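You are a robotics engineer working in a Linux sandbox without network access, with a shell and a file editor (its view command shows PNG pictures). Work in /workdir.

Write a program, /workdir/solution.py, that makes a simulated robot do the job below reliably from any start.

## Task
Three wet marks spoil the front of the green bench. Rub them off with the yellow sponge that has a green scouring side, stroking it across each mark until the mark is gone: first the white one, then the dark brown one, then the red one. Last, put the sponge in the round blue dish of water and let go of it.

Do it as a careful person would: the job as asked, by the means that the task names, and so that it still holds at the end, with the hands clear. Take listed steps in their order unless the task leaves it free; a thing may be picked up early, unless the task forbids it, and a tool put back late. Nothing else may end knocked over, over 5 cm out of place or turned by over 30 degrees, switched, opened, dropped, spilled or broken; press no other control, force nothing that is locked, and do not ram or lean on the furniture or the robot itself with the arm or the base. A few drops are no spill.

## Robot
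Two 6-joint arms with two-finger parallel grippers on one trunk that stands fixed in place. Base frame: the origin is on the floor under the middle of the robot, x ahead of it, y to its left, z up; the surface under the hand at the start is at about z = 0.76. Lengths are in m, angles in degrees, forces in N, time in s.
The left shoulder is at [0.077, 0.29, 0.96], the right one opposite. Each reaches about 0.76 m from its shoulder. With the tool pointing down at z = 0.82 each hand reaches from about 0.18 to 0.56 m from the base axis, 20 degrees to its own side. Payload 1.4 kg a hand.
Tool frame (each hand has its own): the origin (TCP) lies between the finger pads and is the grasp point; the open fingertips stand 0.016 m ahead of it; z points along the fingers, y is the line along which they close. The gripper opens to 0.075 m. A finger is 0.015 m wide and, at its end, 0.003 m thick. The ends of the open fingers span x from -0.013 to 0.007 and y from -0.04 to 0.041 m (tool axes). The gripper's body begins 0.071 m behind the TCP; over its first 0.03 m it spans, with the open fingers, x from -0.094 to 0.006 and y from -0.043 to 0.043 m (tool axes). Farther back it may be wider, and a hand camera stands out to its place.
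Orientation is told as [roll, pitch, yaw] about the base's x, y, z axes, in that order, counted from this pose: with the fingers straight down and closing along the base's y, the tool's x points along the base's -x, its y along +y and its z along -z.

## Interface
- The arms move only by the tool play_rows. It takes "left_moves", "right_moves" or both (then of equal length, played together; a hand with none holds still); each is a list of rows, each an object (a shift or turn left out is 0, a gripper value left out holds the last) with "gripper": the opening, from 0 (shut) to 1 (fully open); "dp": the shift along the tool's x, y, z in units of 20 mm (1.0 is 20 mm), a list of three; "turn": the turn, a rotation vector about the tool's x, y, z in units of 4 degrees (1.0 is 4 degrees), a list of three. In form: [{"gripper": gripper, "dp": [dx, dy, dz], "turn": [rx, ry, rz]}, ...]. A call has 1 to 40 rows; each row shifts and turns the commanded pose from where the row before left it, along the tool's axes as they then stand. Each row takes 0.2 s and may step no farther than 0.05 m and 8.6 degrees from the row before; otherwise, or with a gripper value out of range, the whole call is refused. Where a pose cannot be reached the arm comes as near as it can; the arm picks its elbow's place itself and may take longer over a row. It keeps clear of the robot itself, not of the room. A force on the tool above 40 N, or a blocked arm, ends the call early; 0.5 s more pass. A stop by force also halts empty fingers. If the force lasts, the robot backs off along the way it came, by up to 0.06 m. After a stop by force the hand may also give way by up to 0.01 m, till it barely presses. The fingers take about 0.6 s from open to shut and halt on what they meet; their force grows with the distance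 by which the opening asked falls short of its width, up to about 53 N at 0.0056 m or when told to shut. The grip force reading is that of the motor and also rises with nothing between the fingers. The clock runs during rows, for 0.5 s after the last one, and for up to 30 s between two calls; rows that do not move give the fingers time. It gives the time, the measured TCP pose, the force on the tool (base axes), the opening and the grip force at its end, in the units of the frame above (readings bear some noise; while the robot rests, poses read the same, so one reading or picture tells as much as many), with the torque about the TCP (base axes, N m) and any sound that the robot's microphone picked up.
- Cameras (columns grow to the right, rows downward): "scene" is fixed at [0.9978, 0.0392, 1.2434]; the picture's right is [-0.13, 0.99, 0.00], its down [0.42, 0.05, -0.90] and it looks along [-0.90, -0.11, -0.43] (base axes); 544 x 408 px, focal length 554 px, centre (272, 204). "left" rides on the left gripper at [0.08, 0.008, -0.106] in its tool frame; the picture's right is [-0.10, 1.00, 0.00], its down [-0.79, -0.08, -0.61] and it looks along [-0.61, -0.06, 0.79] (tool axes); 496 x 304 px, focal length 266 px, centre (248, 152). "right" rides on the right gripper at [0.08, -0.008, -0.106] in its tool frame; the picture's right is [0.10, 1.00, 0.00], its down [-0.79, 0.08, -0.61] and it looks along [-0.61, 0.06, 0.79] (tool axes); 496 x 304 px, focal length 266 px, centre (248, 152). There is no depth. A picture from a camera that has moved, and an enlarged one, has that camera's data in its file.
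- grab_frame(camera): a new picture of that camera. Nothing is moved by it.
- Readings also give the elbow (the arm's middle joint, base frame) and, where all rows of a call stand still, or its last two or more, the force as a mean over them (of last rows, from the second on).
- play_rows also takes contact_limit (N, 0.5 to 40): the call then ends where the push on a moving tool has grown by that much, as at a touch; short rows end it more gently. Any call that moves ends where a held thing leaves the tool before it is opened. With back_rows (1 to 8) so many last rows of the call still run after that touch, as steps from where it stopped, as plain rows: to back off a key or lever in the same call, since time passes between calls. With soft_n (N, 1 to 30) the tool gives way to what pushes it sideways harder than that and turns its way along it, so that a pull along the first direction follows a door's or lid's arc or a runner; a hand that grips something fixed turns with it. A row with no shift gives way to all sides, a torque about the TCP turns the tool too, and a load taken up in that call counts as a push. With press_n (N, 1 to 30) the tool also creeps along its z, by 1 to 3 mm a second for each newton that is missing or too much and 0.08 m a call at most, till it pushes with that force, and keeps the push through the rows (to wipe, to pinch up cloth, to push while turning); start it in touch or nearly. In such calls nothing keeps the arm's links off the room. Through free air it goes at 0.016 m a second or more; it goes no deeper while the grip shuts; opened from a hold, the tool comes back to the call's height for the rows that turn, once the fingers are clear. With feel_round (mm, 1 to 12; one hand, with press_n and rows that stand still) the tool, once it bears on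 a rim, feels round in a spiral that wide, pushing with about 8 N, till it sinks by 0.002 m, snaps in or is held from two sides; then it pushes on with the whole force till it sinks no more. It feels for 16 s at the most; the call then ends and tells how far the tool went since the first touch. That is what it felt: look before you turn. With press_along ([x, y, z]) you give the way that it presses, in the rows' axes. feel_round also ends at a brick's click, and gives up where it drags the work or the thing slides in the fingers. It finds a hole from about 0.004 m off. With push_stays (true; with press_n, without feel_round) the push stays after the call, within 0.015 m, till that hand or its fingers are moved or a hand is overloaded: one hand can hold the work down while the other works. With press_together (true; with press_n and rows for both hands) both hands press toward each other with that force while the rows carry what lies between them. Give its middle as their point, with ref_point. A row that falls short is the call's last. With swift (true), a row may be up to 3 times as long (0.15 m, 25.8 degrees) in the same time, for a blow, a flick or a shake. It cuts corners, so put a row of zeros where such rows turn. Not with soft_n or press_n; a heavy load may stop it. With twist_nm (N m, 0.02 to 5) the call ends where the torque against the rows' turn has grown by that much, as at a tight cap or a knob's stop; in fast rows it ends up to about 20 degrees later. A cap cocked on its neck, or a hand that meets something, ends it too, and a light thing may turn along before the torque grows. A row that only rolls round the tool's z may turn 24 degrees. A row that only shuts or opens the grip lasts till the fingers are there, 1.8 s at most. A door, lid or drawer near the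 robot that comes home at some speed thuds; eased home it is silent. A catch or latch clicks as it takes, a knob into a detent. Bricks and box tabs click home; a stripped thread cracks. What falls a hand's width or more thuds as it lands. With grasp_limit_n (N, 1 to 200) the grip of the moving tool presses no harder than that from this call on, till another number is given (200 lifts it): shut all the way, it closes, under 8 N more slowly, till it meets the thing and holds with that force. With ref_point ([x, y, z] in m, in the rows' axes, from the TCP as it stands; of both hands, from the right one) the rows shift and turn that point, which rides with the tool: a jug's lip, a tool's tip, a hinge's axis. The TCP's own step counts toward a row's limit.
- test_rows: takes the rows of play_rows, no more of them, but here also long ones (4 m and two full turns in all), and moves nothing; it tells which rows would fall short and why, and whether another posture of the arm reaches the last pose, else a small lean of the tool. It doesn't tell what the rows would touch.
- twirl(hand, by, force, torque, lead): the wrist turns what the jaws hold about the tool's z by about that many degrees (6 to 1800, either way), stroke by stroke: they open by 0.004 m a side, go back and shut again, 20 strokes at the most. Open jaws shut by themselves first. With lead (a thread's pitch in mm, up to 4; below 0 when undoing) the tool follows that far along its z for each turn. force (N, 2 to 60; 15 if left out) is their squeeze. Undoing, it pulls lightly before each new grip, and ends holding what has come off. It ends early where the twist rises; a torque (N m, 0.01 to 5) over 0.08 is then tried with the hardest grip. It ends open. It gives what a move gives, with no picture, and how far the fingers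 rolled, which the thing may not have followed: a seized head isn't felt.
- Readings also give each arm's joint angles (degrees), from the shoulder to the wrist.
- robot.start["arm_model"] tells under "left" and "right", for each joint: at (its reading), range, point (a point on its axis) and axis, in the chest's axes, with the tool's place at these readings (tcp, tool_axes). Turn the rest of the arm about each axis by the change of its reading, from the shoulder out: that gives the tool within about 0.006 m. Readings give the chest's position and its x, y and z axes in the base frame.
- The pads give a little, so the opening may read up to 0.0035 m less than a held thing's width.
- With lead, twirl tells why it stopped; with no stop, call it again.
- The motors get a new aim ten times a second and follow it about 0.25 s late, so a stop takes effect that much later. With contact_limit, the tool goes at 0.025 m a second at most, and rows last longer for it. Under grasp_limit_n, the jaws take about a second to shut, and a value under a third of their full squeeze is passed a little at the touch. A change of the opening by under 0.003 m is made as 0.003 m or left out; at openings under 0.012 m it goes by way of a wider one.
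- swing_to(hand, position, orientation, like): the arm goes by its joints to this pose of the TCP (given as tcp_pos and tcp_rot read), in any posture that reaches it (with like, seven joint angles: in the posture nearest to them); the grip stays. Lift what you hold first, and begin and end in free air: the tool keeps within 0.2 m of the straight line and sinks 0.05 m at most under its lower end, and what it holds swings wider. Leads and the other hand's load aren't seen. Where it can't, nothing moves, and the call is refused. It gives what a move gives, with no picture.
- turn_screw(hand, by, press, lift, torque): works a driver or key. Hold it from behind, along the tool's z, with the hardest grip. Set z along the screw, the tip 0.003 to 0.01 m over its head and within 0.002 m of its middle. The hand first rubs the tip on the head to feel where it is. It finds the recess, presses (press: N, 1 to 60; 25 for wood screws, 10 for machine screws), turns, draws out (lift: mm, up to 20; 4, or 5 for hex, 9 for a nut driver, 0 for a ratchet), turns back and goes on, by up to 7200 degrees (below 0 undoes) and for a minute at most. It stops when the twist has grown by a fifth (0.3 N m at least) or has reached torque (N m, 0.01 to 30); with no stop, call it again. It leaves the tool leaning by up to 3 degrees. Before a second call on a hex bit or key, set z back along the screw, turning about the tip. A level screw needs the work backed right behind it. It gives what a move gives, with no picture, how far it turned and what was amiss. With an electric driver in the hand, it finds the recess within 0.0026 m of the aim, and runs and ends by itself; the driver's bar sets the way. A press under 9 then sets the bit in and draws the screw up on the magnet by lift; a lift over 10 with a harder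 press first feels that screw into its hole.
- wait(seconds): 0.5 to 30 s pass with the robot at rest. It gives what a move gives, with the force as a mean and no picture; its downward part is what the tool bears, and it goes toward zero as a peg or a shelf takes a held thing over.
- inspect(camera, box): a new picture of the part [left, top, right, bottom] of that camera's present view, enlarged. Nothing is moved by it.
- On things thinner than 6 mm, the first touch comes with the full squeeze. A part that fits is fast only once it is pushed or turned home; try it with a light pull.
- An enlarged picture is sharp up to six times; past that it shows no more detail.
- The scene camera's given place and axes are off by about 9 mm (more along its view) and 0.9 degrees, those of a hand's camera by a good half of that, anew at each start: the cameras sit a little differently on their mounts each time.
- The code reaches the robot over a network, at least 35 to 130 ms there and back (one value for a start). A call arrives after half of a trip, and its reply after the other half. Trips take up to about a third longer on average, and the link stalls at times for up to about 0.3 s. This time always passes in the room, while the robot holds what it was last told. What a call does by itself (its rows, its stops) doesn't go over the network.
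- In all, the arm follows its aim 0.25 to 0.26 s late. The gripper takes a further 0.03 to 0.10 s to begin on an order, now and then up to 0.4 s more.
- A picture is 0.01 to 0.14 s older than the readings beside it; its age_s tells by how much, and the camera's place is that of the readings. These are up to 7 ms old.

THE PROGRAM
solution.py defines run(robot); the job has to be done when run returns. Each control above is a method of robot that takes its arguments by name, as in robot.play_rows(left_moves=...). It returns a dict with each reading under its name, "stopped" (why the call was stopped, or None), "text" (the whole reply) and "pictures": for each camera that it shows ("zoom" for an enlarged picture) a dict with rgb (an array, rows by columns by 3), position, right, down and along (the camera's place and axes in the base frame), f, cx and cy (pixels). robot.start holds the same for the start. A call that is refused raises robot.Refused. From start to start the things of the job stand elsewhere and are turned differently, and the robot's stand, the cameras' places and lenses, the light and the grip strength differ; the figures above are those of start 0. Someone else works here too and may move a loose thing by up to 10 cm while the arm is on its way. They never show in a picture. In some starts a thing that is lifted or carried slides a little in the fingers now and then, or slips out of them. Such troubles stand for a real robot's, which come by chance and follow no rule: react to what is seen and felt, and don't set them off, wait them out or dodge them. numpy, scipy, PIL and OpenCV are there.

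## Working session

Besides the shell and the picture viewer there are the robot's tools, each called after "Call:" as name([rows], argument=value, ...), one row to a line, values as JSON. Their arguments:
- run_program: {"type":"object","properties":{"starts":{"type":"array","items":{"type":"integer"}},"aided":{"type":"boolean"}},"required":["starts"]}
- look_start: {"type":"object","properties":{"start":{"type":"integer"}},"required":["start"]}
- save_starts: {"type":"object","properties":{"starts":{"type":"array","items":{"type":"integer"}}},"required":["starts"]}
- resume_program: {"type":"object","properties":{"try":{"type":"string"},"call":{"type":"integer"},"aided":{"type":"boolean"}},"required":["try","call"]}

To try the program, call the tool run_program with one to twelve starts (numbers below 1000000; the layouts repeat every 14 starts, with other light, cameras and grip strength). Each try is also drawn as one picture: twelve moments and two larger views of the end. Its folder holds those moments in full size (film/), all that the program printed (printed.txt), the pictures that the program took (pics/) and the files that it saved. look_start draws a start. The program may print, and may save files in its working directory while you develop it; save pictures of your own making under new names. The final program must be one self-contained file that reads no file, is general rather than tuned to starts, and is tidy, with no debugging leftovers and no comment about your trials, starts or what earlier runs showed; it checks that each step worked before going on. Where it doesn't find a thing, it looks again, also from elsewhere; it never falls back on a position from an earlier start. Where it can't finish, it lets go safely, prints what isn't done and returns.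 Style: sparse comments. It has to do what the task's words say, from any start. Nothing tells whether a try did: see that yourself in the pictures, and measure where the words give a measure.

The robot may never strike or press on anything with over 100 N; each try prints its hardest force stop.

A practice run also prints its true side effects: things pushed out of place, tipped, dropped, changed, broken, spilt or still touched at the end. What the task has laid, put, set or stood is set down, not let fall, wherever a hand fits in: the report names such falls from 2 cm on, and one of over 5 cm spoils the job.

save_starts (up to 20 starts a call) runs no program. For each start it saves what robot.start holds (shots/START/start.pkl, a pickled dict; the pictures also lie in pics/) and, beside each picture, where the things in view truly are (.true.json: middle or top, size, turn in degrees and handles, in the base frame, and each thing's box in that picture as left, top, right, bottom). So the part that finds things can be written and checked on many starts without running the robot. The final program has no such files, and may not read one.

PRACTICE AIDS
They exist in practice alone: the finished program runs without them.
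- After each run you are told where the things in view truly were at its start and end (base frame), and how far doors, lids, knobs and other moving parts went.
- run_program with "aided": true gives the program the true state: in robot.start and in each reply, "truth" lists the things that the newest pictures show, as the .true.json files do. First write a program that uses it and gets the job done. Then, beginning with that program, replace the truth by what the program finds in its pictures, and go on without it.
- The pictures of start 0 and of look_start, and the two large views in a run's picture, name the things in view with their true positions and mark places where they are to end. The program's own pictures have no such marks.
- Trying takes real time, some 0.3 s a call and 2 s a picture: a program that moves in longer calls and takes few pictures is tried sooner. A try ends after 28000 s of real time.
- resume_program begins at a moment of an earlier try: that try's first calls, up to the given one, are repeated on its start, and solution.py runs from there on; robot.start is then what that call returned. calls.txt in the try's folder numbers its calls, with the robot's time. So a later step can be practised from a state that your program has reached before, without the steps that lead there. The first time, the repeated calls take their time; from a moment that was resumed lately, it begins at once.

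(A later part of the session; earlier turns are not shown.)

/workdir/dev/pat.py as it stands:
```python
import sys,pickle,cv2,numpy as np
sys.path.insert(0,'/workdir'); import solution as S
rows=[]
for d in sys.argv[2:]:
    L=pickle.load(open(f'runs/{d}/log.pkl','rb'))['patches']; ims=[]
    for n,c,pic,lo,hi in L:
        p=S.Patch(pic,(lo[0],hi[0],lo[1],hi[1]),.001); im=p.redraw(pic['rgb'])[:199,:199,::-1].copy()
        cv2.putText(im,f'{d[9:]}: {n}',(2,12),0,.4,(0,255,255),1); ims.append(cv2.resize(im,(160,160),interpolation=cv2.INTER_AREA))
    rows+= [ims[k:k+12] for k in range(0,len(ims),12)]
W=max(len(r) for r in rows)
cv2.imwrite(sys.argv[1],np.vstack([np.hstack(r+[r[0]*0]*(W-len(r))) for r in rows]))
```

Call:
run_program(starts=[258,259,263,264,256,252], aided=true)

```text
start 258: the program ran to its end; ended at 389 s after 343 calls; force stops 0; side effects: none; picture: runs/046_start258/film.png
truly, at the start (base frame, m): sponge middle [0.486, 0.213, 0.776]; blue water dish middle [0.457, -0.235, 0.787], turned 154.0 degrees
truly, at the end (base frame, m): sponge middle [0.46, -0.224, 0.78]; blue water dish middle [0.466, -0.233, 0.787], turned 154.0 degrees
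inject before brown 2
setback: the sponge is not in the hand
inject dish
setback: the dish has moved
done

start 259: the program ran to its end; ended at 658 s after 500 calls; force stops 0; side effects: none; picture: runs/046_start259/film.png
truly, at the start (base frame, m): sponge middle [0.504, 0.185, 0.776]; blue water dish middle [0.391, -0.133, 0.787], turned -170.0 degrees
truly, at the end (base frame, m): sponge middle [0.372, -0.137, 0.78]; blue water dish middle [0.374, -0.141, 0.787], turned -175.0 degrees
inject slide white
inject before brown 3
setback: the sponge is not in the hand
setback: the sponge lay badly for taking
setback: the sponge does not lie as it did
setback: the sponge does not lie as it did
setback: the sponge has moved
setback: the sponge has moved
done

start 263: the program ran to its end; ended at 423 s after 383 calls; force stops 0; side effects: none; picture: runs/046_start263/film.png
truly, at the start (base frame, m): sponge middle [0.491, 0.206, 0.776]; blue water dish middle [0.467, -0.265, 0.787], turned -16.0 degrees
truly, at the end (base frame, m): sponge middle [0.475, -0.265, 0.78]; blue water dish middle [0.467, -0.265, 0.787], turned -16.0 degrees
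inject edge white 4
setback: the sponge is not in the hand
done

start 264: the program ran to its end; ended at 551 s after 505 calls; force stops 0; side effects: none; picture: runs/046_start264/film.png
truly, at the start (base frame, m): sponge middle [0.538, 0.239, 0.776]; blue water dish middle [0.516, -0.199, 0.787], turned 127.0 degrees
truly, at the end (base frame, m): sponge middle [0.506, -0.194, 0.78]; blue water dish middle [0.516, -0.199, 0.787], turned 127.0 degrees
inject sponge far
setback: the sponge has moved
inject before brown 1
setback: the sponge is not in the hand
setback: the sponge is not in the hand
setback: the sponge did not change hands
setback: the sponge did not change hands
done

start 256: the program ran to its end; ended at 620 s after 505 calls; force stops 0; side effects: none; picture: runs/046_start256/film.png
truly, at the start (base frame, m): sponge middle [0.566, 0.155, 0.776]; blue water dish middle [0.496, -0.307, 0.787], turned 79.0 degrees
truly, at the end (base frame, m): sponge middle [0.497, -0.304, 0.78]; blue water dish middle [0.499, -0.307, 0.787], turned 79.0 degrees
inject before white 3
setback: the sponge is not in the hand
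setback: the sponge does not get at what is left of the white mark
inject slide brown
done

start 252: the program ran to its end; ended at 418 s after 346 calls; force stops 0; side effects: none; picture: runs/046_start252/film.png
truly, at the start (base frame, m): sponge middle [0.444, 0.137, 0.776]; blue water dish middle [0.368, -0.168, 0.787], turned 0.0 degrees; steel strip middle [0.636, 0.246, 0.761], turned 57.0 degrees; steel strip middle [0.645, 0.284, 0.761], turned 49.0 degrees; steel strip middle [0.659, 0.249, 0.761], turned 64.0 degrees
truly, at the end (base frame, m): sponge middle [0.367, -0.166, 0.78]; blue water dish middle [0.368, -0.168, 0.787], turned 0.0 degrees
inject sponge near
inject before red 3
setback: the sponge is not in the hand
inject before dish 1
setback: the sponge is not in the hand
done
```

```bash
cd /workdir && for s in 264 256 259; do echo == $s; grep "share\|path\|remains\|TROUBLE\|pick\|INJECT\|lay down\|gripped" runs/046_start$s/log.txt | cut -c1-210; done; python dev/pat.py /tmp/pat.png 046_start264 046_start256 046_start259 046_start258 046_start263 046_start252
```

```text
== 264
[14 15.3] INJECT sponge far
[14 15.3] share [('sponge', 'left', 0.0, 11.86), ('white', 'left', 0.0, 14.8), ('brown', 'left', 0.35, 3.4), ('red', 'left', 0.0, 0.0), ('dish', 'right', 0.0, 14.1)]
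[14 15.3] pick left flat [0.4687 0.3255 0.7755] 30.686445811183283 0.05 [  0.4687   0.3255   0.7865   0.     -40.      30.6864]
[16 19.8] TROUBLE the sponge has moved
[21 24.1] share [('sponge', 'left', 0.0, 11.38), ('white', 'left', 0.0, 14.8), ('brown', 'left', 0.35, 3.4), ('red', 'left', 0.0, 0.0), ('dish', 'right', 0.0, 14.1)]
[21 24.1] pick left flat [0.5153 0.246  0.7755] 30.122501597495887 0.05 [  0.5153   0.246    0.7865   0.     -40.      30.1225]
[37 38.8] gripped left [  0.5433   0.2443   0.7808   3.3    -36.      29.3   ] err [ 0.003  -0.0006  0.0057] 0.031 9.7 sponge [0.542, 0.241, 0.777] zs [0.765 0.766 0.766 0.766] rel [-0.0027 -0.0022 -0.0038] dis
[39 40.2] share [('white', 'left', 0.0, 14.8), ('brown', 'left', 0.88, 3.4), ('red', 'left', 0.0, 0.0), ('dish', 'right', 0.0, 14.62)]
[44 46.6] path white clipped by [ 0.0015 -0.0004] spare 0.05 left 40.0
[63 69.1] remains [(270, array([0.0013, 0.0228]))] 2244 True
[64 69.1] path white clipped by [ 0.0015 -0.0004] spare 0.05 left 40.0
[81 91.8] remains [] 389 False
[82 91.8] path white clipped by [0.0007 0.0015] spare 0.05 left 40.0
[103 118.5] remains [] 0 False
[104 118.5] share [('brown', 'left', 3.4, 3.4), ('red', 'left', 0.0, 0.0), ('dish', 'right', 0.0, 15.15)]
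[105 118.5] INJECT before brown 1
[110 125.1] TROUBLE the sponge is not in the hand
[117 133.3] share [('sponge', 'left', 0.0, 11.92), ('brown', 'left', 0.88, 3.4), ('red', 'left', 0.0, 0.0), ('dish', 'right', 0.0, 14.62)]
[117 133.3] pick left flat [0.5269 0.2357 0.7755] -13.125265413889021 0.05 [  0.5269   0.2357   0.7865   0.     -40.     -13.1253]
[131 145.4] gripped left [  0.5474   0.2299   0.7811  -1.5    -33.9    -12.6   ] err [0.0028 0.0017 0.0069] 0.0317 8.9 sponge [0.545, 0.229, 0.777] zs [0.765 0.766 0.766 0.765] rel [-0.0021 -0.0014 -0.0041] dis
[134 146.9] TROUBLE the sponge is not in the hand
[144 155.5] share [('sponge', 'left', 0.0, 11.92), ('brown', 'left', 0.88, 3.4), ('red', 'left', 0.0, 0.0), ('dish', 'right', 0.0, 14.62)]
[144 155.5] pick left flat [0.5048 0.2387 0.7755] -13.484928400015486 0.030000000000000002 [  0.5048   0.2387   0.7865   0.     -40.     -13.4849]
[158 167.6] gripped left [  0.5371   0.2301   0.7806  -0.9    -33.6    -13.2   ] err [0.0021 0.0015 0.0064] 0.031 8.7 sponge [0.537, 0.229, 0.777] zs [0.765 0.766 0.766 0.765] rel [ 0.0002 -0.0011 -0.0036] dish
[160 169.1] share [('brown', 'right', 3.4, 13.75), ('red', 'right', 0.0, 0.0), ('dish', 'right', 0.0, 15.5)]
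[160 169.1] lay down [  0.4928  -0.0071   0.7806  -0.9    -33.6     -0.6256]
[184 197.5] share [('sponge', 'left', 0.0, 0.01), ('brown', 'left', 0.88, 3.4), ('red', 'left', 0.0, 0.0), ('dish', 'right', 0.0, 14.62)]
[189 207.2] pick left flat [0.4777 0.002  0.7755] -2.9705339155198898 0.05 [  0.4777   0.002    0.7865   0.     -40.      -2.9705]
[211 223.1] gripped left [  0.4929  -0.0064   0.7818   0.8    -33.6     -5.7   ] err [-0.0001 -0.0019  0.01  ] 0.0312 10.0 sponge [0.492, -0.016, 0.778] zs [0.767 0.766 0.766 0.765] rel [ 0.0001 -0.0096 -0.0038
[213 224.6] TROUBLE the sponge did not change hands
[215 225.8] share [('brown', 'right', 3.4, 13.75), ('red', 'right', 0.0, 0.0), ('dish', 'right', 0.0, 15.5)]
[215 225.8] lay down [  0.4851  -0.0071   0.7818   0.8    -33.6     -0.6292]
[242 255.6] share [('sponge', 'left', 0.01, 0.04), ('brown', 'left', 0.88, 3.4), ('red', 'left', 0.0, 0.0), ('dish', 'right', 0.0, 14.62)]
[247 265.0] pick left flat [0.4782 0.0016 0.7755] -0.2560668154248055 0.05 [  0.4782   0.0016   0.7865   0.     -40.      -0.2561]
[272 284.3] gripped left [  0.4933  -0.0095   0.7833   2.3    -34.1     -1.6   ] err [ 0.0001 -0.0003  0.0007] 0.0315 9.2 sponge [0.492, -0.018, 0.778] zs [0.766 0.766 0.767 0.767] rel [-0.0011 -0.0085 -0.0053]
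[274 285.8] TROUBLE the sponge did not change hands
[276 286.7] share [('brown', 'left', 3.58, 3.4), ('red', 'left', 0.0, 0.0), ('dish', 'right', 0.0, 15.32)]
[281 292.7] path brown clipped by [-0.0179  0.0084] spare 0.005000000000000002 left 40.0
[299 316.3] remains [] 1764 False
[300 316.3] path brown clipped by [-0.0191  0.0089] spare 0.005000000000000002 left 40.0
[320 342.4] remains [] 140 False
[321 342.4] path brown clipped by [-0.0191  0.009 ] spare 0.005000000000000002 left 40.0
[341 368.7] remains [] 0 False
[342 368.7] share [('red', 'left', 0.0, 0.0), ('dish', 'right', 0.0, 15.32)]
[347 373.4] path red clipped by [ 0.0015 -0.0007] spare 0.05 left 40.0
[367 397.5] remains [(126, array([0.0131, 0.0095])), (117, array([-0.0095, -0.0035])), (17, array([-0.0154, -0.0092])), (13, array([ 0.0132, -0.0127]))] 1536 True
[368 397.5] path red clipped by [ 0.0015 -0.0007] spare 0.05 left 40.0
[385 419.7] remains [] 517 False
[386 419.7] path red clipped by [-0.0018  0.0008] spare 0.05 left 40.0
[412 449.9] remains [] 0 False
[413 449.9] share [('dish', 'right', 0.0, 15.15)]
[414 456.3] lay down [  0.4809  -0.0034   0.7763   2.3    -34.1     -0.629 ]
[438 483.5] share [('sponge', 'right', 0.0, 0.0), ('dish', 'right', 0.0, 14.45)]
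[438 483.5] pick right flat [ 0.477  -0.0206  0.7755] 0.8938059154150149 0.05 [  0.477   -0.0206   0.7865   0.     -20.       0.8938]
[450 493.9] gripped right [  0.4842  -0.016    0.7906  -1.2    -16.8      0.1   ] err [0.0007 0.0023 0.0043] 0.0319 8.3 sponge [0.485, -0.012, 0.777] zs [0.766 0.764 0.765 0.766] rel [ 0.0008  0.004  -0.0136] d
== 256
[14 15.6] share [('sponge', 'left', 0.0, 11.92), ('white', 'left', 0.0, 3.4), ('brown', 'right', 0.53, 14.45), ('red', 'right', 0.0, 0.0), ('dish', 'right', 0.0, 17.08)]
[14 15.6] pick left flat [0.5693 0.1585 0.7755] -27.042303891228205 0.05 [  0.5693   0.1585   0.7865   0.     -40.     -27.0423]
[32 30.7] gripped left [  0.5682   0.1516   0.7912  -4.1    -40.     -24.9   ] err [0.003  0.0005 0.0065] 0.032 9.7 sponge [0.569, 0.154, 0.777] zs [0.765 0.765 0.766 0.765] rel [-0.0003  0.0025 -0.0142] dish-s
[34 32.4] share [('white', 'left', 0.0, 3.4), ('brown', 'right', 0.53, 14.45), ('red', 'right', 0.0, 0.0), ('dish', 'right', 0.0, 17.08)]
[39 37.9] path white clipped by [ 0.0015 -0.0007] spare 0.05 left 40.0
[56 60.2] INJECT before white 3
[61 66.0] TROUBLE the sponge is not in the hand
[68 75.8] share [('sponge', 'left', 0.12, 11.2), ('white', 'left', 0.0, 3.4), ('brown', 'right', 0.53, 14.62), ('red', 'right', 0.0, 0.0), ('dish', 'right', 0.0, 17.43)]
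[68 75.8] pick left flat [0.6158 0.0384 0.7755] 156.04868547959202 0.04 [  0.6158   0.0384   0.7865   0.     -40.     -23.9513]
[83 89.8] gripped left [  0.6154   0.0365   0.7924  -4.5    -39.3    -21.2   ] err [ 0.0047 -0.      0.01  ] 0.0313 10.0 sponge [0.616, 0.039, 0.777] zs [0.765 0.765 0.766 0.766] rel [-0.0003  0.0025 -0.0154] d
[85 91.5] share [('white', 'left', 0.0, 3.4), ('brown', 'right', 0.53, 14.8), ('red', 'right', 0.0, 0.0), ('dish', 'right', 0.0, 17.6)]
[90 97.5] path white clipped by [ 0.0014 -0.0007] spare 0.05 left 40.0
[107 123.6] remains [(19, array([-0.019 ,  0.0018]))] 289 False
[108 123.6] path white clipped by [ 0.0014 -0.0007] spare 0.05 left 40.0
[126 147.9] remains [] 47 False
[127 147.9] path white clipped by [-0.0018  0.0009] spare 0.05 left 40.0
[147 175.5] remains [(6, array([ 0.0808, -0.0424]))] 22 False
[148 175.5] path white clipped by [-0.0481  0.0231] spare 0.05 left 40.0
[166 200.9] remains [(6, array([ 0.0481, -0.0201]))] 0 False
[167 200.9] path white clipped by [-0.0481  0.0229] spare 0.05 left 40.0
[184 224.8] remains [(10, array([ 0.0481, -0.0259]))] 8 False
[184 224.8] TROUBLE the sponge does not get at what is left of the white mark
[186 227.8] share [('white', 'left', 3.22, 14.1), ('brown', 'right', 0.53, 14.8), ('red', 'right', 0.0, 0.0), ('dish', 'right', 0.0, 17.42)]
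[191 233.8] path white clipped by [-0.0102  0.0049] spare 0.015000000000000003 left 40.0
[208 256.6] remains [] 14 False
[209 256.6] path white clipped by [-0.0119  0.006 ] spare 0.015000000000000003 left 40.0
[229 283.9] remains [] 18 False
[230 283.9] share [('brown', 'right', 0.53, 14.62), ('red', 'right', 0.0, 0.0), ('dish', 'right', 0.0, 17.42)]
[231 288.0] lay down [  0.4856  -0.1033   0.7948  -4.5    -39.3     -8.3167]
[257 324.3] share [('sponge', 'right', 0.0, 0.0), ('brown', 'right', 0.53, 14.62), ('red', 'right', 0.0, 0.0), ('dish', 'right', 0.0, 17.43)]
[257 324.3] pick right flat [ 0.4834 -0.1051  0.7755] 167.47573934389004 0.05 [  0.4834  -0.1051   0.7865   0.     -40.     -12.5243]
[275 341.2] gripped right [  0.4887  -0.1054   0.7879  -1.4    -37.6    -13.2   ] err [0.0016 0.0004 0.0046] 0.032 9.2 sponge [0.489, -0.104, 0.777] zs [0.764 0.765 0.766 0.766] rel [-0.      0.0014 -0.0109] di
[281 348.0] path brown clipped by [-0.002  -0.0009] spare 0.025 right 40.0
[301 372.9] INJECT slide brown
[318 393.9] remains [] 2749 False
[319 393.9] path brown clipped by [-0.0054 -0.0022] spare 0.030000000000000002 right 40.0
[346 427.8] remains [] 10 False
[347 427.8] share [('red', 'right', 0.0, 0.0), ('dish', 'right', 0.0, 17.43)]
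[352 431.8] path red clipped by [0.0013 0.0009] spare 0.05 right 40.0
[371 456.0] remains [(272, array([ 0.0176, -0.034 ])), (13, array([0.0111, 0.006 ]))] 1936 True
[372 456.0] path red clipped by [0.0013 0.0009] spare 0.05 right 40.0
[391 479.6] remains [(32, array([-0.0092,  0.0392])), (14, array([-0.005 , -0.0022]))] 397 False
[392 479.6] path red clipped by [0.0013 0.0009] spare 0.05 right 40.0
[409 503.2] remains [(37, array([ 0.0023, -0.041 ]))] 103 False
[410 503.2] path red clipped by [0.0013 0.0009] spare 0.05 right 40.0
[429 527.6] remains [] 61 False
[430 527.6] path red clipped by [-0.0017 -0.0011] spare 0.05 right 40.0
[451 556.2] remains [] 8 False
[452 556.2] share [('dish', 'right', 0.0, 17.43)]
== 259
[14 16.1] share [('sponge', 'left', 0.0, 10.66), ('white', 'left', 0.0, 0.7), ('brown', 'left', 0.18, 0.53), ('red', 'left', 0.0, 0.0), ('dish', 'left', 0.0, 0.0)]
[14 16.1] pick left flat [0.5179 0.1755 0.7755] 56.01359677100873 0.01616831132288496 [  0.5179   0.1755   0.7865   0.     -40.      56.0136]
[31 33.0] gripped left [  0.5017   0.1759   0.7923  -1.2    -37.9     57.5   ] err [-0.0001  0.0001  0.0005] 0.0314 8.6 sponge [0.507, 0.184, 0.778] zs [0.766 0.766 0.766 0.766] rel [ 0.0097 -0.0001 -0.0143] di
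[33 34.7] share [('white', 'left', 0.0, 0.7), ('brown', 'left', 0.35, 0.53), ('red', 'left', 0.0, 0.0), ('dish', 'left', 0.0, 0.0)]
[38 41.4] path white clipped by [ 0.0015 -0.0006] spare 0.05 left 40.0
[56 63.2] INJECT slide white
[71 79.9] remains [(5, array([ 0.0715, -0.0414]))] 3073 False
[72 79.9] path white clipped by [-0.0058  0.0025] spare 0.05 left 40.0
[90 107.1] remains [] 0 False
[91 107.1] path white clipped by [-0.0003  0.0011] spare 0.05 left 40.0
[114 134.8] remains [] 0 False
[115 134.8] share [('brown', 'left', 0.35, 0.53), ('red', 'left', 0.0, 0.0), ('dish', 'left', 0.0, 0.0)]
[120 139.2] path brown clipped by [ 0.0014 -0.0008] spare 0.04 left 40.0
[137 163.1] INJECT before brown 3
[142 170.2] TROUBLE the sponge is not in the hand
[150 187.6] share [('sponge', 'left', 0.3, 10.6), ('brown', 'left', 0.35, 0.53), ('red', 'left', 0.0, 0.0), ('dish', 'left', 0.0, 0.0)]
[155 205.7] pick left flat [ 0.6132 -0.0585  0.7755] 146.65672232209184 -0.004999999999999998 [  0.6132  -0.0585   0.7865   0.     -40.     -33.3433]
[161 218.1] TROUBLE the sponge lay badly for taking
[171 242.6] share [('sponge', 'right', 0.23, 10.6), ('brown', 'right', 0.53, 0.35), ('red', 'right', 0.0, 0.0), ('dish', 'right', 0.0, 0.0)]
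[171 242.6] pick right flat [ 0.5604 -0.087   0.7755] 176.2708766554332 0.030592921435210467 [  0.5604  -0.087    0.7865   0.     -30.      -3.7291]
[183 253.2] TROUBLE the sponge does not lie as it did
[189 259.3] share [('sponge', 'right', 0.36, 10.66), ('brown', 'right', 0.53, 0.35), ('red', 'right', 0.0, 0.0), ('dish', 'right', 0.0, 0.0)]
[189 259.3] pick right flat [ 0.5646 -0.0895  0.7755] 175.69262942203918 0.010592921435210467 [  0.5646  -0.0895   0.7865   0.     -30.      -4.3074]
[196 267.0] TROUBLE the sponge does not lie as it did
[202 272.9] share [('sponge', 'right', 0.36, 10.66), ('brown', 'right', 0.53, 0.35), ('red', 'right', 0.0, 0.0), ('dish', 'right', 0.0, 0.0)]
[202 272.9] pick right flat [ 0.5654 -0.0898  0.7755] -4.4228666109596135 0.020000000000000004 [  0.5654  -0.0898   0.7865   0.     -20.      -4.4229]
[215 285.1] gripped right [  0.5671  -0.0927   0.7939   1.     -16.9     -5.6   ] err [ 0.0042 -0.0083  0.0138] 0.0307 9.3 sponge [0.57, -0.09, 0.778] zs [0.766 0.766 0.767 0.767] rel [ 0.0026  0.003  -0.0159] 
[217 286.8] share [('brown', 'left', 0.35, 2.02), ('red', 'left', 0.0, 0.35), ('dish', 'left', 0.0, 0.0)]
[217 286.8] lay down [  0.5525  -0.0868   0.7939   1.     -16.9     -7.3722]
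[242 332.7] share [('sponge', 'right', 0.23, 10.78), ('brown', 'right', 0.53, 0.35), ('red', 'right', 0.0, 0.0), ('dish', 'right', 0.0, 0.0)]
[247 346.6] pick right flat [ 0.5548 -0.0831  0.7755] -6.119310651604474 0.030592921435210467 [  0.5548  -0.0831   0.7865   0.     -30.      -6.1193]
[255 353.9] TROUBLE the sponge has moved
[261 359.9] share [('sponge', 'right', 0.24, 0.52), ('brown', 'right', 0.53, 0.35), ('red', 'right', 0.0, 0.0), ('dish', 'right', 0.0, 0.0)]
[261 359.9] pick right flat [ 0.5542 -0.086   0.7755] 173.51564858421884 0.010592921435210467 [  0.5542  -0.086    0.7865   0.     -30.      -6.4844]
[270 369.3] TROUBLE the sponge has moved
[276 375.1] share [('sponge', 'right', 0.24, 0.52), ('brown', 'right', 0.53, 0.35), ('red', 'right', 0.0, 0.0), ('dish', 'right', 0.0, 0.0)]
[276 375.1] pick right flat [ 0.5544 -0.086   0.7755] 173.55518300283563 0.030000000000000002 [  0.5544  -0.086    0.7865   0.     -20.      -6.4448]
[288 386.3] gripped right [  0.5595  -0.0875   0.7915   1.3    -16.6     -8.1   ] err [-0.0023 -0.0109 -0.0045] 0.0314 9.6 sponge [0.56, -0.085, 0.777] zs [0.765 0.765 0.765 0.766] rel [ 0.0001  0.0025 -0.0145]
[290 388.0] share [('brown', 'left', 0.35, 2.02), ('red', 'left', 0.0, 0.35), ('dish', 'left', 0.0, 0.0)]
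[290 388.0] lay down [  0.5367  -0.0789   0.7915   1.3    -16.6    -46.7961]
[315 436.6] share [('sponge', 'left', 0.48, 0.48), ('brown', 'left', 0.35, 0.53), ('red', 'left', 0.0, 0.0), ('dish', 'left', 0.0, 0.0)]
[315 436.6] pick left flat [ 0.568  -0.0946  0.7755] 134.0219572292571 0.010000000000000002 [  0.568   -0.0946   0.7865   0.     -40.     -45.978 ]
[335 453.6] gripped left [  0.5542  -0.078    0.8017   1.4    -39.1    -47.6   ] err [0.0046 0.003  0.0053] 0.031 8.9 sponge [0.556, -0.067, 0.777] zs [0.765 0.765 0.766 0.766] rel [-0.0069  0.0087 -0.0247] dis
[341 461.6] path brown clipped by [ 0.0007 -0.0004] spare 0.035 left 40.0
[360 487.6] remains [] 0 False
[361 487.6] path brown clipped by [-0.0033  0.0021] spare 0.030000000000000002 left 40.0
[382 517.6] remains [] 10 False
[383 517.6] share [('red', 'left', 0.0, 0.0), ('dish', 'left', 0.0, 0.0)]
[388 521.6] path red clipped by [ 0.0013 -0.0009] spare 0.05 left 40.0
[407 545.3] remains [(159, array([-0.0132,  0.003 ])), (34, array([ 0.0089, -0.0137]))] 1459 True
[408 545.3] path red clipped by [ 0.0013 -0.0009] spare 0.05 left 40.0
[426 569.2] remains [] 299 False
[427 569.2] path red clipped by [-0.0017  0.0011] spare 0.05 left 40.0
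[448 597.4] remains [] 0 False
[449 597.4] share [('dish', 'left', 0.0, 0.0)]
```

View /tmp/pat.png

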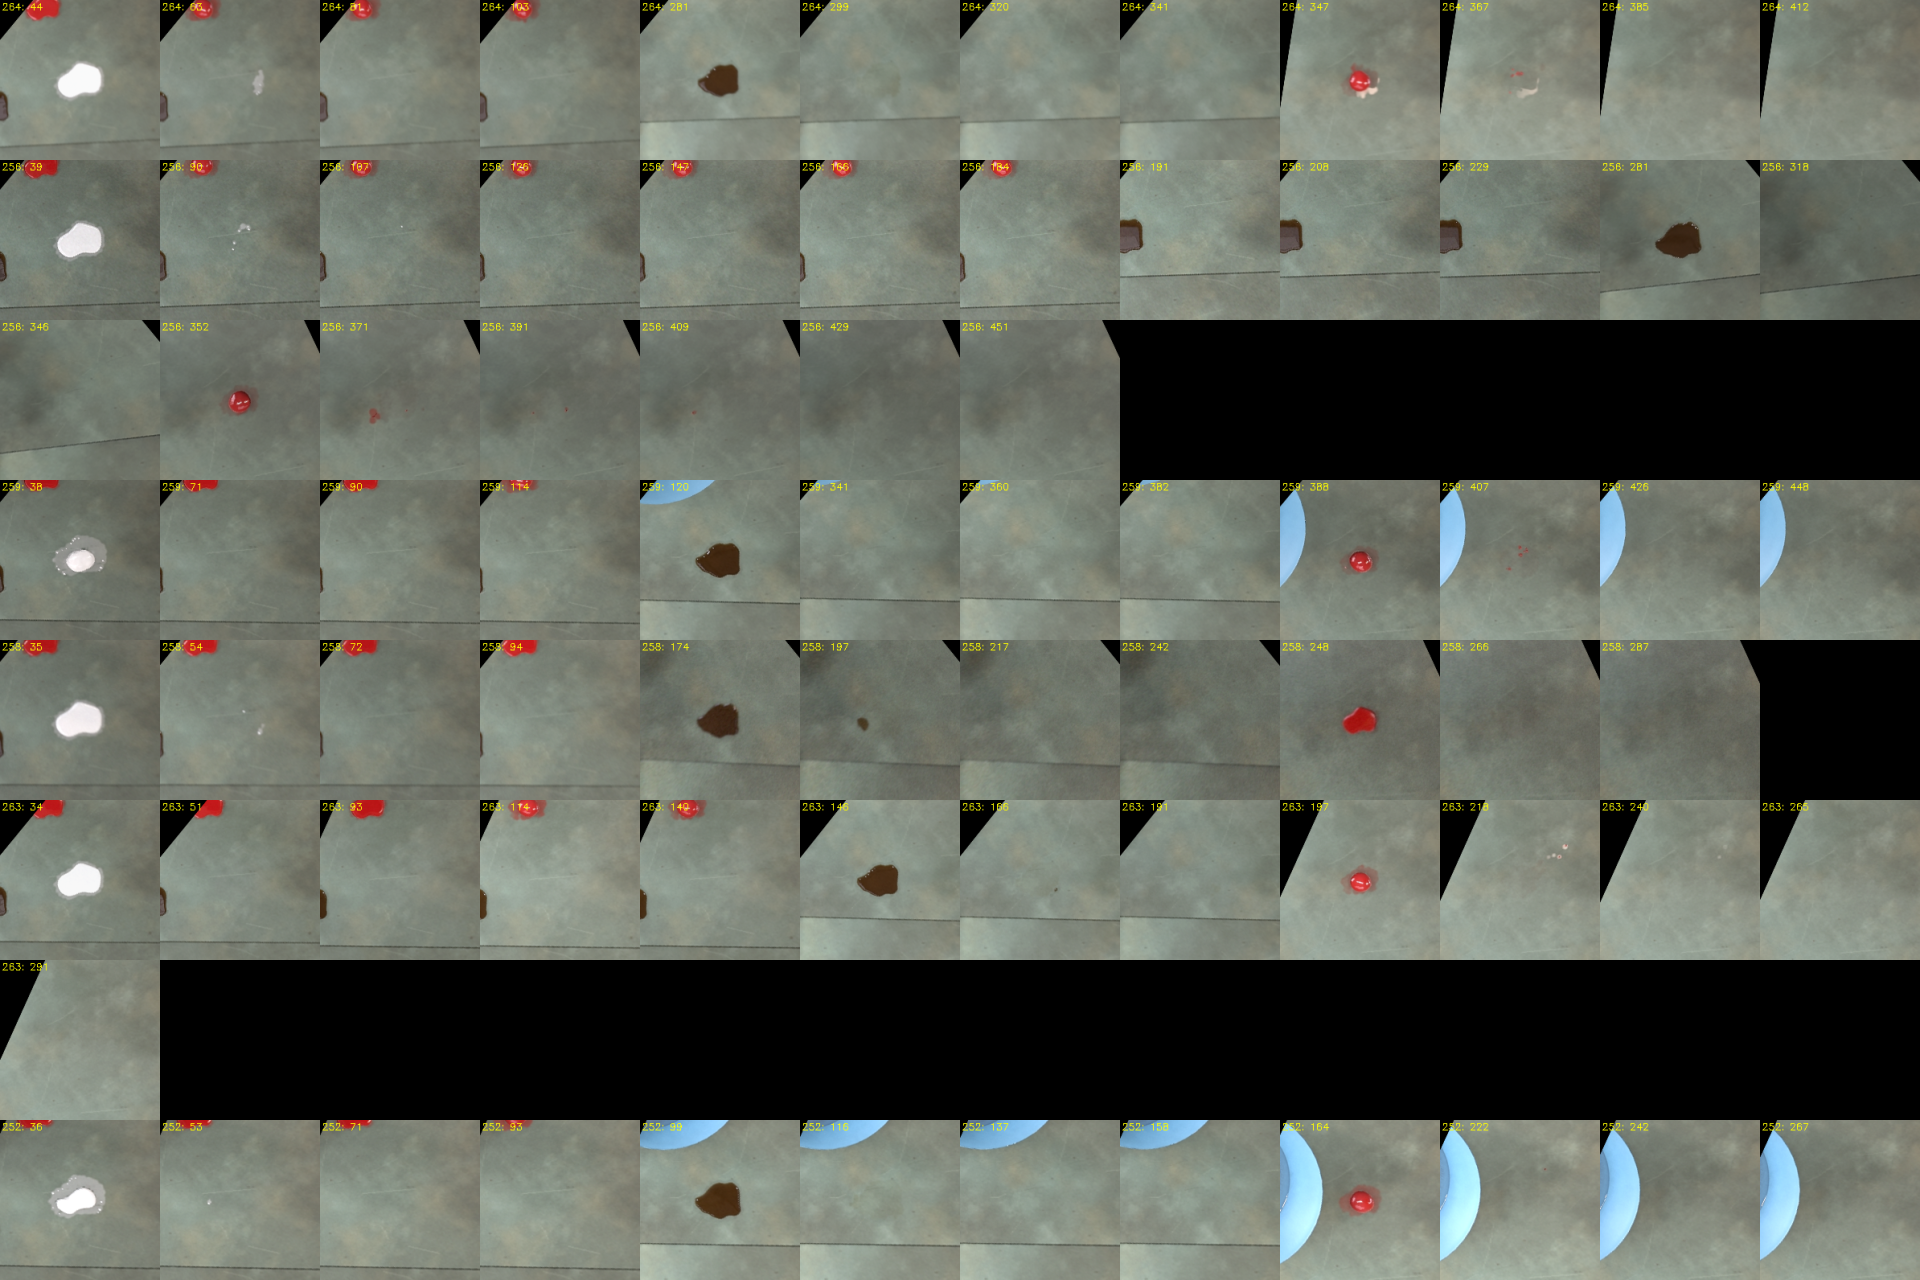

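```bash
cd /workdir && awk -F'[][ ]' '$2>=128 && $2<=145' runs/046_start264/log.txt | cut -c1-330; grep -l "STOP" runs/0[34]*/log.txt | wc -l; grep -h "STOP" runs/0[34]*/log.txt | sed -E 's/^\[[^]]*\] STOP (left|right) //' | cut -c1-70 | sed -E 's/[0-9.]+/N/g' | sort | uniq -c | sort -rn | head
```

```text
[129 143.7] refit [0.5415 0.2308 0.765 ] [ -1.0698   6.0642 -13.7882] 0.89 0.48 0.85 True
[129 143.7] servo 4 1 [-0.0008  0.0001 -0.003 ]
[131 145.4] gripped left [  0.5474   0.2299   0.7811  -1.5    -33.9    -12.6   ] err [0.0028 0.0017 0.0069] 0.0317 8.9 sponge [0.545, 0.229, 0.777] zs [0.765 0.766 0.766 0.765] rel [-0.0021 -0.0014 -0.0041] dish-sponge [-0.029 -0.428]
[134 146.9] lost left [  0.5399   0.2311   0.8098  -1.7    -31.9    -12.5   ] err [-0.0047  0.0029 -0.0094] 0.0395 2.2 sponge [0.538, 0.23, 0.802] zs [0.79  0.791 0.791 0.791] rel [-0.0016 -0.0015 -0.0078] dish-sponge [-0.022 -0.429]
[134 146.9] TROUBLE the sponge is not in the hand
[144 155.5] share [('sponge', 'left', 0.0, 11.92), ('brown', 'left', 0.88, 3.4), ('red', 'left', 0.0, 0.0), ('dish', 'right', 0.0, 14.62)]
[144 155.5] pick left flat [0.5048 0.2387 0.7755] -13.484928400015486 0.030000000000000002 [  0.5048   0.2387   0.7865   0.     -40.     -13.4849]
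[145 159.0] servo 0 0 [-0.0028 -0.0019 -0.0158]
60
    137 None ['left hand out of reach, approached as far as the arm can: row N
     76 None ['right hand out of reach, approached as far as the arm can: row 
     61 stopped in row N (left hand): the held thing left the tool; the comman
     23 None ["right hand out of reach, approached as far as the arm can: row 
     17 None ["left hand out of reach, approached as far as the arm can: row N
     12 stopped in row N (right hand): the held thing left the tool; the comma
      8 stopped in row N (left hand): the force on the tool passed its limit 
      5 stopped in row N (left hand): the force on the tool passed its limit a
```

```bash
cd /workdir && python - <<'E'
import re,glob
for f in sorted(glob.glob('runs/*/log.txt')):
    L=open(f).read().split('\n'); inj=-99
    for l in L:
        m=re.match(r'\[(\d+) ',l)
        if not m: continue
        n=int(m.group(1))
        if 'INJECT' in l: inj=n
        m=re.search(r'\] (lost|touch|hover|gripped|release) (\w+) \[.*?\] err \[.*?\] (\S+) (\S+)',l)
        if m and n-inj>25:
            w,s=float(m.group(3)),float(m.group(4))
            if m.group(1)=='lost' or (m.group(1)!='release' and (w>0.034 or s<5)): print(f.split('/')[1],l[:230])
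        m=re.search(r'overlap (\S+) (\S+) (\S+)',l)
        if m and n-inj>25 and (float(m.group(1))<0.6 or float(m.group(2))<5 or float(m.group(3))>0.034): print(f.split('/')[1],l[:200])
E
sed -n 125,150p runs/046_start264/calls.txt
```

```text
020_start2 [258 283.7] lost left [  0.3869   0.0181   0.8189   2.6    -38.9      2.4   ] err [ 0.0007 -0.0022  0.0055] 0.0303 0.0 sponge [0.388, 0.027, 0.776] zs [0.763 0.777 0.763 0.763] rel [ 0.0015  0.0088 -0.0429] dish-sponge [ 0.197 -0.
028_start119 [37 35.1] overlap 0.78 3.0 0.0399
046_start256 [453 556.2] overlap 0.58 11.5 0.032
046_start264 [134 146.9] lost left [  0.5399   0.2311   0.8098  -1.7    -31.9    -12.5   ] err [-0.0047  0.0029 -0.0094] 0.0395 2.2 sponge [0.538, 0.23, 0.802] zs [0.79  0.791 0.791 0.791] rel [-0.0016 -0.0015 -0.0078] dish-sponge [-0.022 -0.4
125 141.0 s grab_frame
126 142.2 s play_rows
127 142.3 s grab_frame
128 143.7 s play_rows
129 143.8 s grab_frame
130 145.4 s play_rows
131 145.4 s grab_frame
132 145.5 s grab_frame
133 146.9 s play_rows
134 146.9 s grab_frame
135 148.3 s play_rows
136 149.5 s play_rows
137 149.5 s grab_frame
138 150.8 s play_rows
139 152.0 s play_rows
140 153.0 s play_rows
141 153.0 s grab_frame
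142 153.9 s play_rows
143 155.5 s play_rows
144 155.6 s grab_frame
145 159.0 s play_rows
146 159.1 s grab_frame
147 160.4 s play_rows
148 160.5 s grab_frame
149 161.9 s play_rows
150 162.0 s grab_frame
```

```bash
cd /workdir && awk -F'[][ ]' '$2>=30 && $2<=62' runs/028_start119/log.txt | grep -v "refit\|servo" | cut -c1-300; cat runs/028_start119/printed.txt; cat > solution.py <<'E'
def run(robot):
    def show(tag, r):
        s = [x for x in r.get("truth", []) if x["name"] == "sponge"]
        print(tag, r["time_s"], r["left_grip_width"], r["left_finger_force"], r["left_tcp_pos"], r.get("stopped"), s and s[0]["centre"])
    show("start", robot.start)
    print(robot.start["text"][:600])
    for k in range(8):
        show("wait", robot.wait(seconds=0.5))
        show("   pic", robot.grab_frame(camera="left"))
    show("grip", robot.play_rows(left_moves=[{"gripper": 0.4}, {}, {}]))
    show("   pic", robot.grab_frame(camera="left"))
    for k in range(4):
        show("move", robot.play_rows(left_moves=[{"dp": [0, 0.5 * (-1) ** k, 0]}] * 6))
        show("   pic", robot.grab_frame(camera="left"))
E
```

```text
[34 33.5] gripped left [  0.5034   0.1798   0.7955  -2.8    -41.9     59.2   ] err [-0.0003  0.0001  0.0009] 0.0307 9.4 sponge [0.507, 0.185, 0.779] zs [0.769 0.767 0.765 0.766] rel [ 0.0063 -0.0004 -0.0165] dish-sponge [-0.116 -0.318]
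[36 35.1] share [('white', 'left', 0.0, 0.88), ('brown', 'left', 0.18, 0.61), ('red', 'left', 0.0, 0.01), ('dish', 'left', 0.0, 0.0)]
[37 35.1] overlap 0.78 3.0 0.0399
[37 35.1] lay down [  0.4947   0.172    0.7955  -2.8    -41.9      3.598 ]
[40 43.6] lowering 0.8167 0.005199999999999982 0.006 0.7955 [2.0, -1.1, 1.4]
[41 44.6] lowering 0.8087 0.005199999999999982 0.005199999999999982 0.7955 [-0.3, -0.6, 2.6]
[42 45.7] lowering 0.8029 0.007399999999999962 0.005199999999999982 0.7955 [-1.5, 1.0, 2.3]
[43 46.7] lowering 0.7987 0.011199999999999988 0.005199999999999982 0.7955 [-2.7, 0.0, 5.0]
[44 47.7] lowering 0.7953 0.015800000000000036 0.005199999999999982 0.7955 [-2.5, 1.1, 7.4]
[45 47.7] touch left [  0.5016   0.1682   0.7953  -3.6    -43.8      4.1   ] err [ 0.0069 -0.0038  0.0158] 0.031 10.2 sponge [0.499, 0.17, 0.777] zs [0.764 0.764 0.764 0.766] rel [-0.0025  0.002  -0.0183] dish-sponge [-0.108 -0.303]
[49 50.9] release left [  0.4996   0.1688   0.7986  -3.3    -43.4      3.9   ] err [ 0.0049 -0.0032  0.0041] 0.031 9.2 sponge [0.498, 0.171, 0.777] zs [0.766 0.765 0.764 0.766] rel [-0.0014  0.0023 -0.0216] dish-sponge [-0.107 -0.304]
[54 56.3] left behind 0.21581566
[59 61.3] share [('sponge', 'left', 0.0, 12.8), ('white', 'left', 0.0, 0.88), ('brown', 'left', 0.18, 0.61), ('red', 'left', 0.0, 0.01), ('dish', 'left', 0.0, 0.0)]
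[59 61.3] pick left flat [0.5125 0.1596 0.7755] 178.88016759374742 0.05 [  0.5125   0.1596   0.7825   0.     -40.      -1.1198]
done: white
done: brown
done: red
done: dish
```

Call:
resume_program(try="046_start264", call=133, aided=true)

```text
start 264: the program crashed; ended at 148 s after 2 calls; force stops 0; side effects: sponge is still touched; sponge was dropped, not set down; sponge was let fall 6 cm into its place; picture: runs/047_start264/film.png
truly, at the start (base frame, m): sponge middle [0.538, 0.239, 0.776]; blue water dish middle [0.516, -0.199, 0.787], turned 127.0 degrees
truly, at the end (base frame, m): sponge middle [0.538, 0.23, 0.802]; blue water dish middle [0.516, -0.199, 0.787], turned 127.0 degrees; steel strip middle [0.736, 0.346, 0.761], turned 57.0 degrees; steel strip middle [0.759, 0.349, 0.761], turned 64.0 degrees; steel strip middle [0.745, 0.384, 0.761], turned 49.0 degrees; steel strip middle [0.75, 0.412, 0.761], turned 36.0 degrees; steel strip middle [0.792, 0.354, 0.761], turned 70.0 degrees; steel strip middle [0.846, 0.306, 0.761], turned -8.0 degrees; steel strip middle [0.882, 0.325, 0.761], turned -22.0 degrees; steel strip middle [0.84, 0.426, 0.761], turned 11.0 degrees; steel strip middle [0.875, 0.364, 0.761], turned -6.0 degrees; steel strip middle [0.878, 0.391, 0.761], turned -5.0 degrees; steel strip middle [0.904, 0.339, 0.761], turned -18.0 degrees; steel strip middle [0.944, 0.382, 0.761], turned -48.0 degrees
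start 146.9 0.0395 2.4 [0.5402, 0.2306, 0.81] None [0.538, 0.23, 0.803]
time_s: 146.9
left_tcp_pos: [0.5402, 0.2306, 0.81]
left_tcp_rot: [-1.7, -31.9, -12.5]
left_force: [-2.4, 0.2, -2.1]
left_moment: [0.01, -0.08, 0.02]
left_grip_width: 0.0395
left_finger_force: 2.4
left_joint angles: [7.0, 37.7, 0.0, 97.6, 13.2, 85.4, -4.6]
left_elbow: [0.2399, 0.278, 1.1691]
right_tcp_pos: [0.2398, -0.3805, 1.0294]
right_tcp_rot: [-0.2, -10.1, -15.0]
right_force: [-2.8, 0.4, -1.9]
right_moment: [-0.06, 0.03, -0.06]
right_grip_width: 0.075
right_finger_force: 0.0
right_joint angles: [-23.4, -14.8, 0.0, 105.1, 79.7, 88.8, -8.2]
right_elbow: [0.0171, -0.2812, 1.2151]
left joints a
wait 147.9 0.0315 8.0 [0.5402, 0.2304, 0.81] None [0.538, 0.23, 0.802]
Traceback (most recent call last):
  File "solution.py", line 9, in run
    show("   pic", robot.grab_frame(camera="left"))
    ~~~~^^^^^^^^^^^^^^^^^^^^^^^^^^^^^^^^^^^^^^^^^^^
  File "solution.py", line 4, in show
    print(tag, r["time_s"], r["left_grip_width"], r["left_finger_force"], r["left_tcp_pos"], r.get("stopped"), s and s[0]["centre"])
               ~^^^^^^^^^^
KeyError: 'time_s'
```

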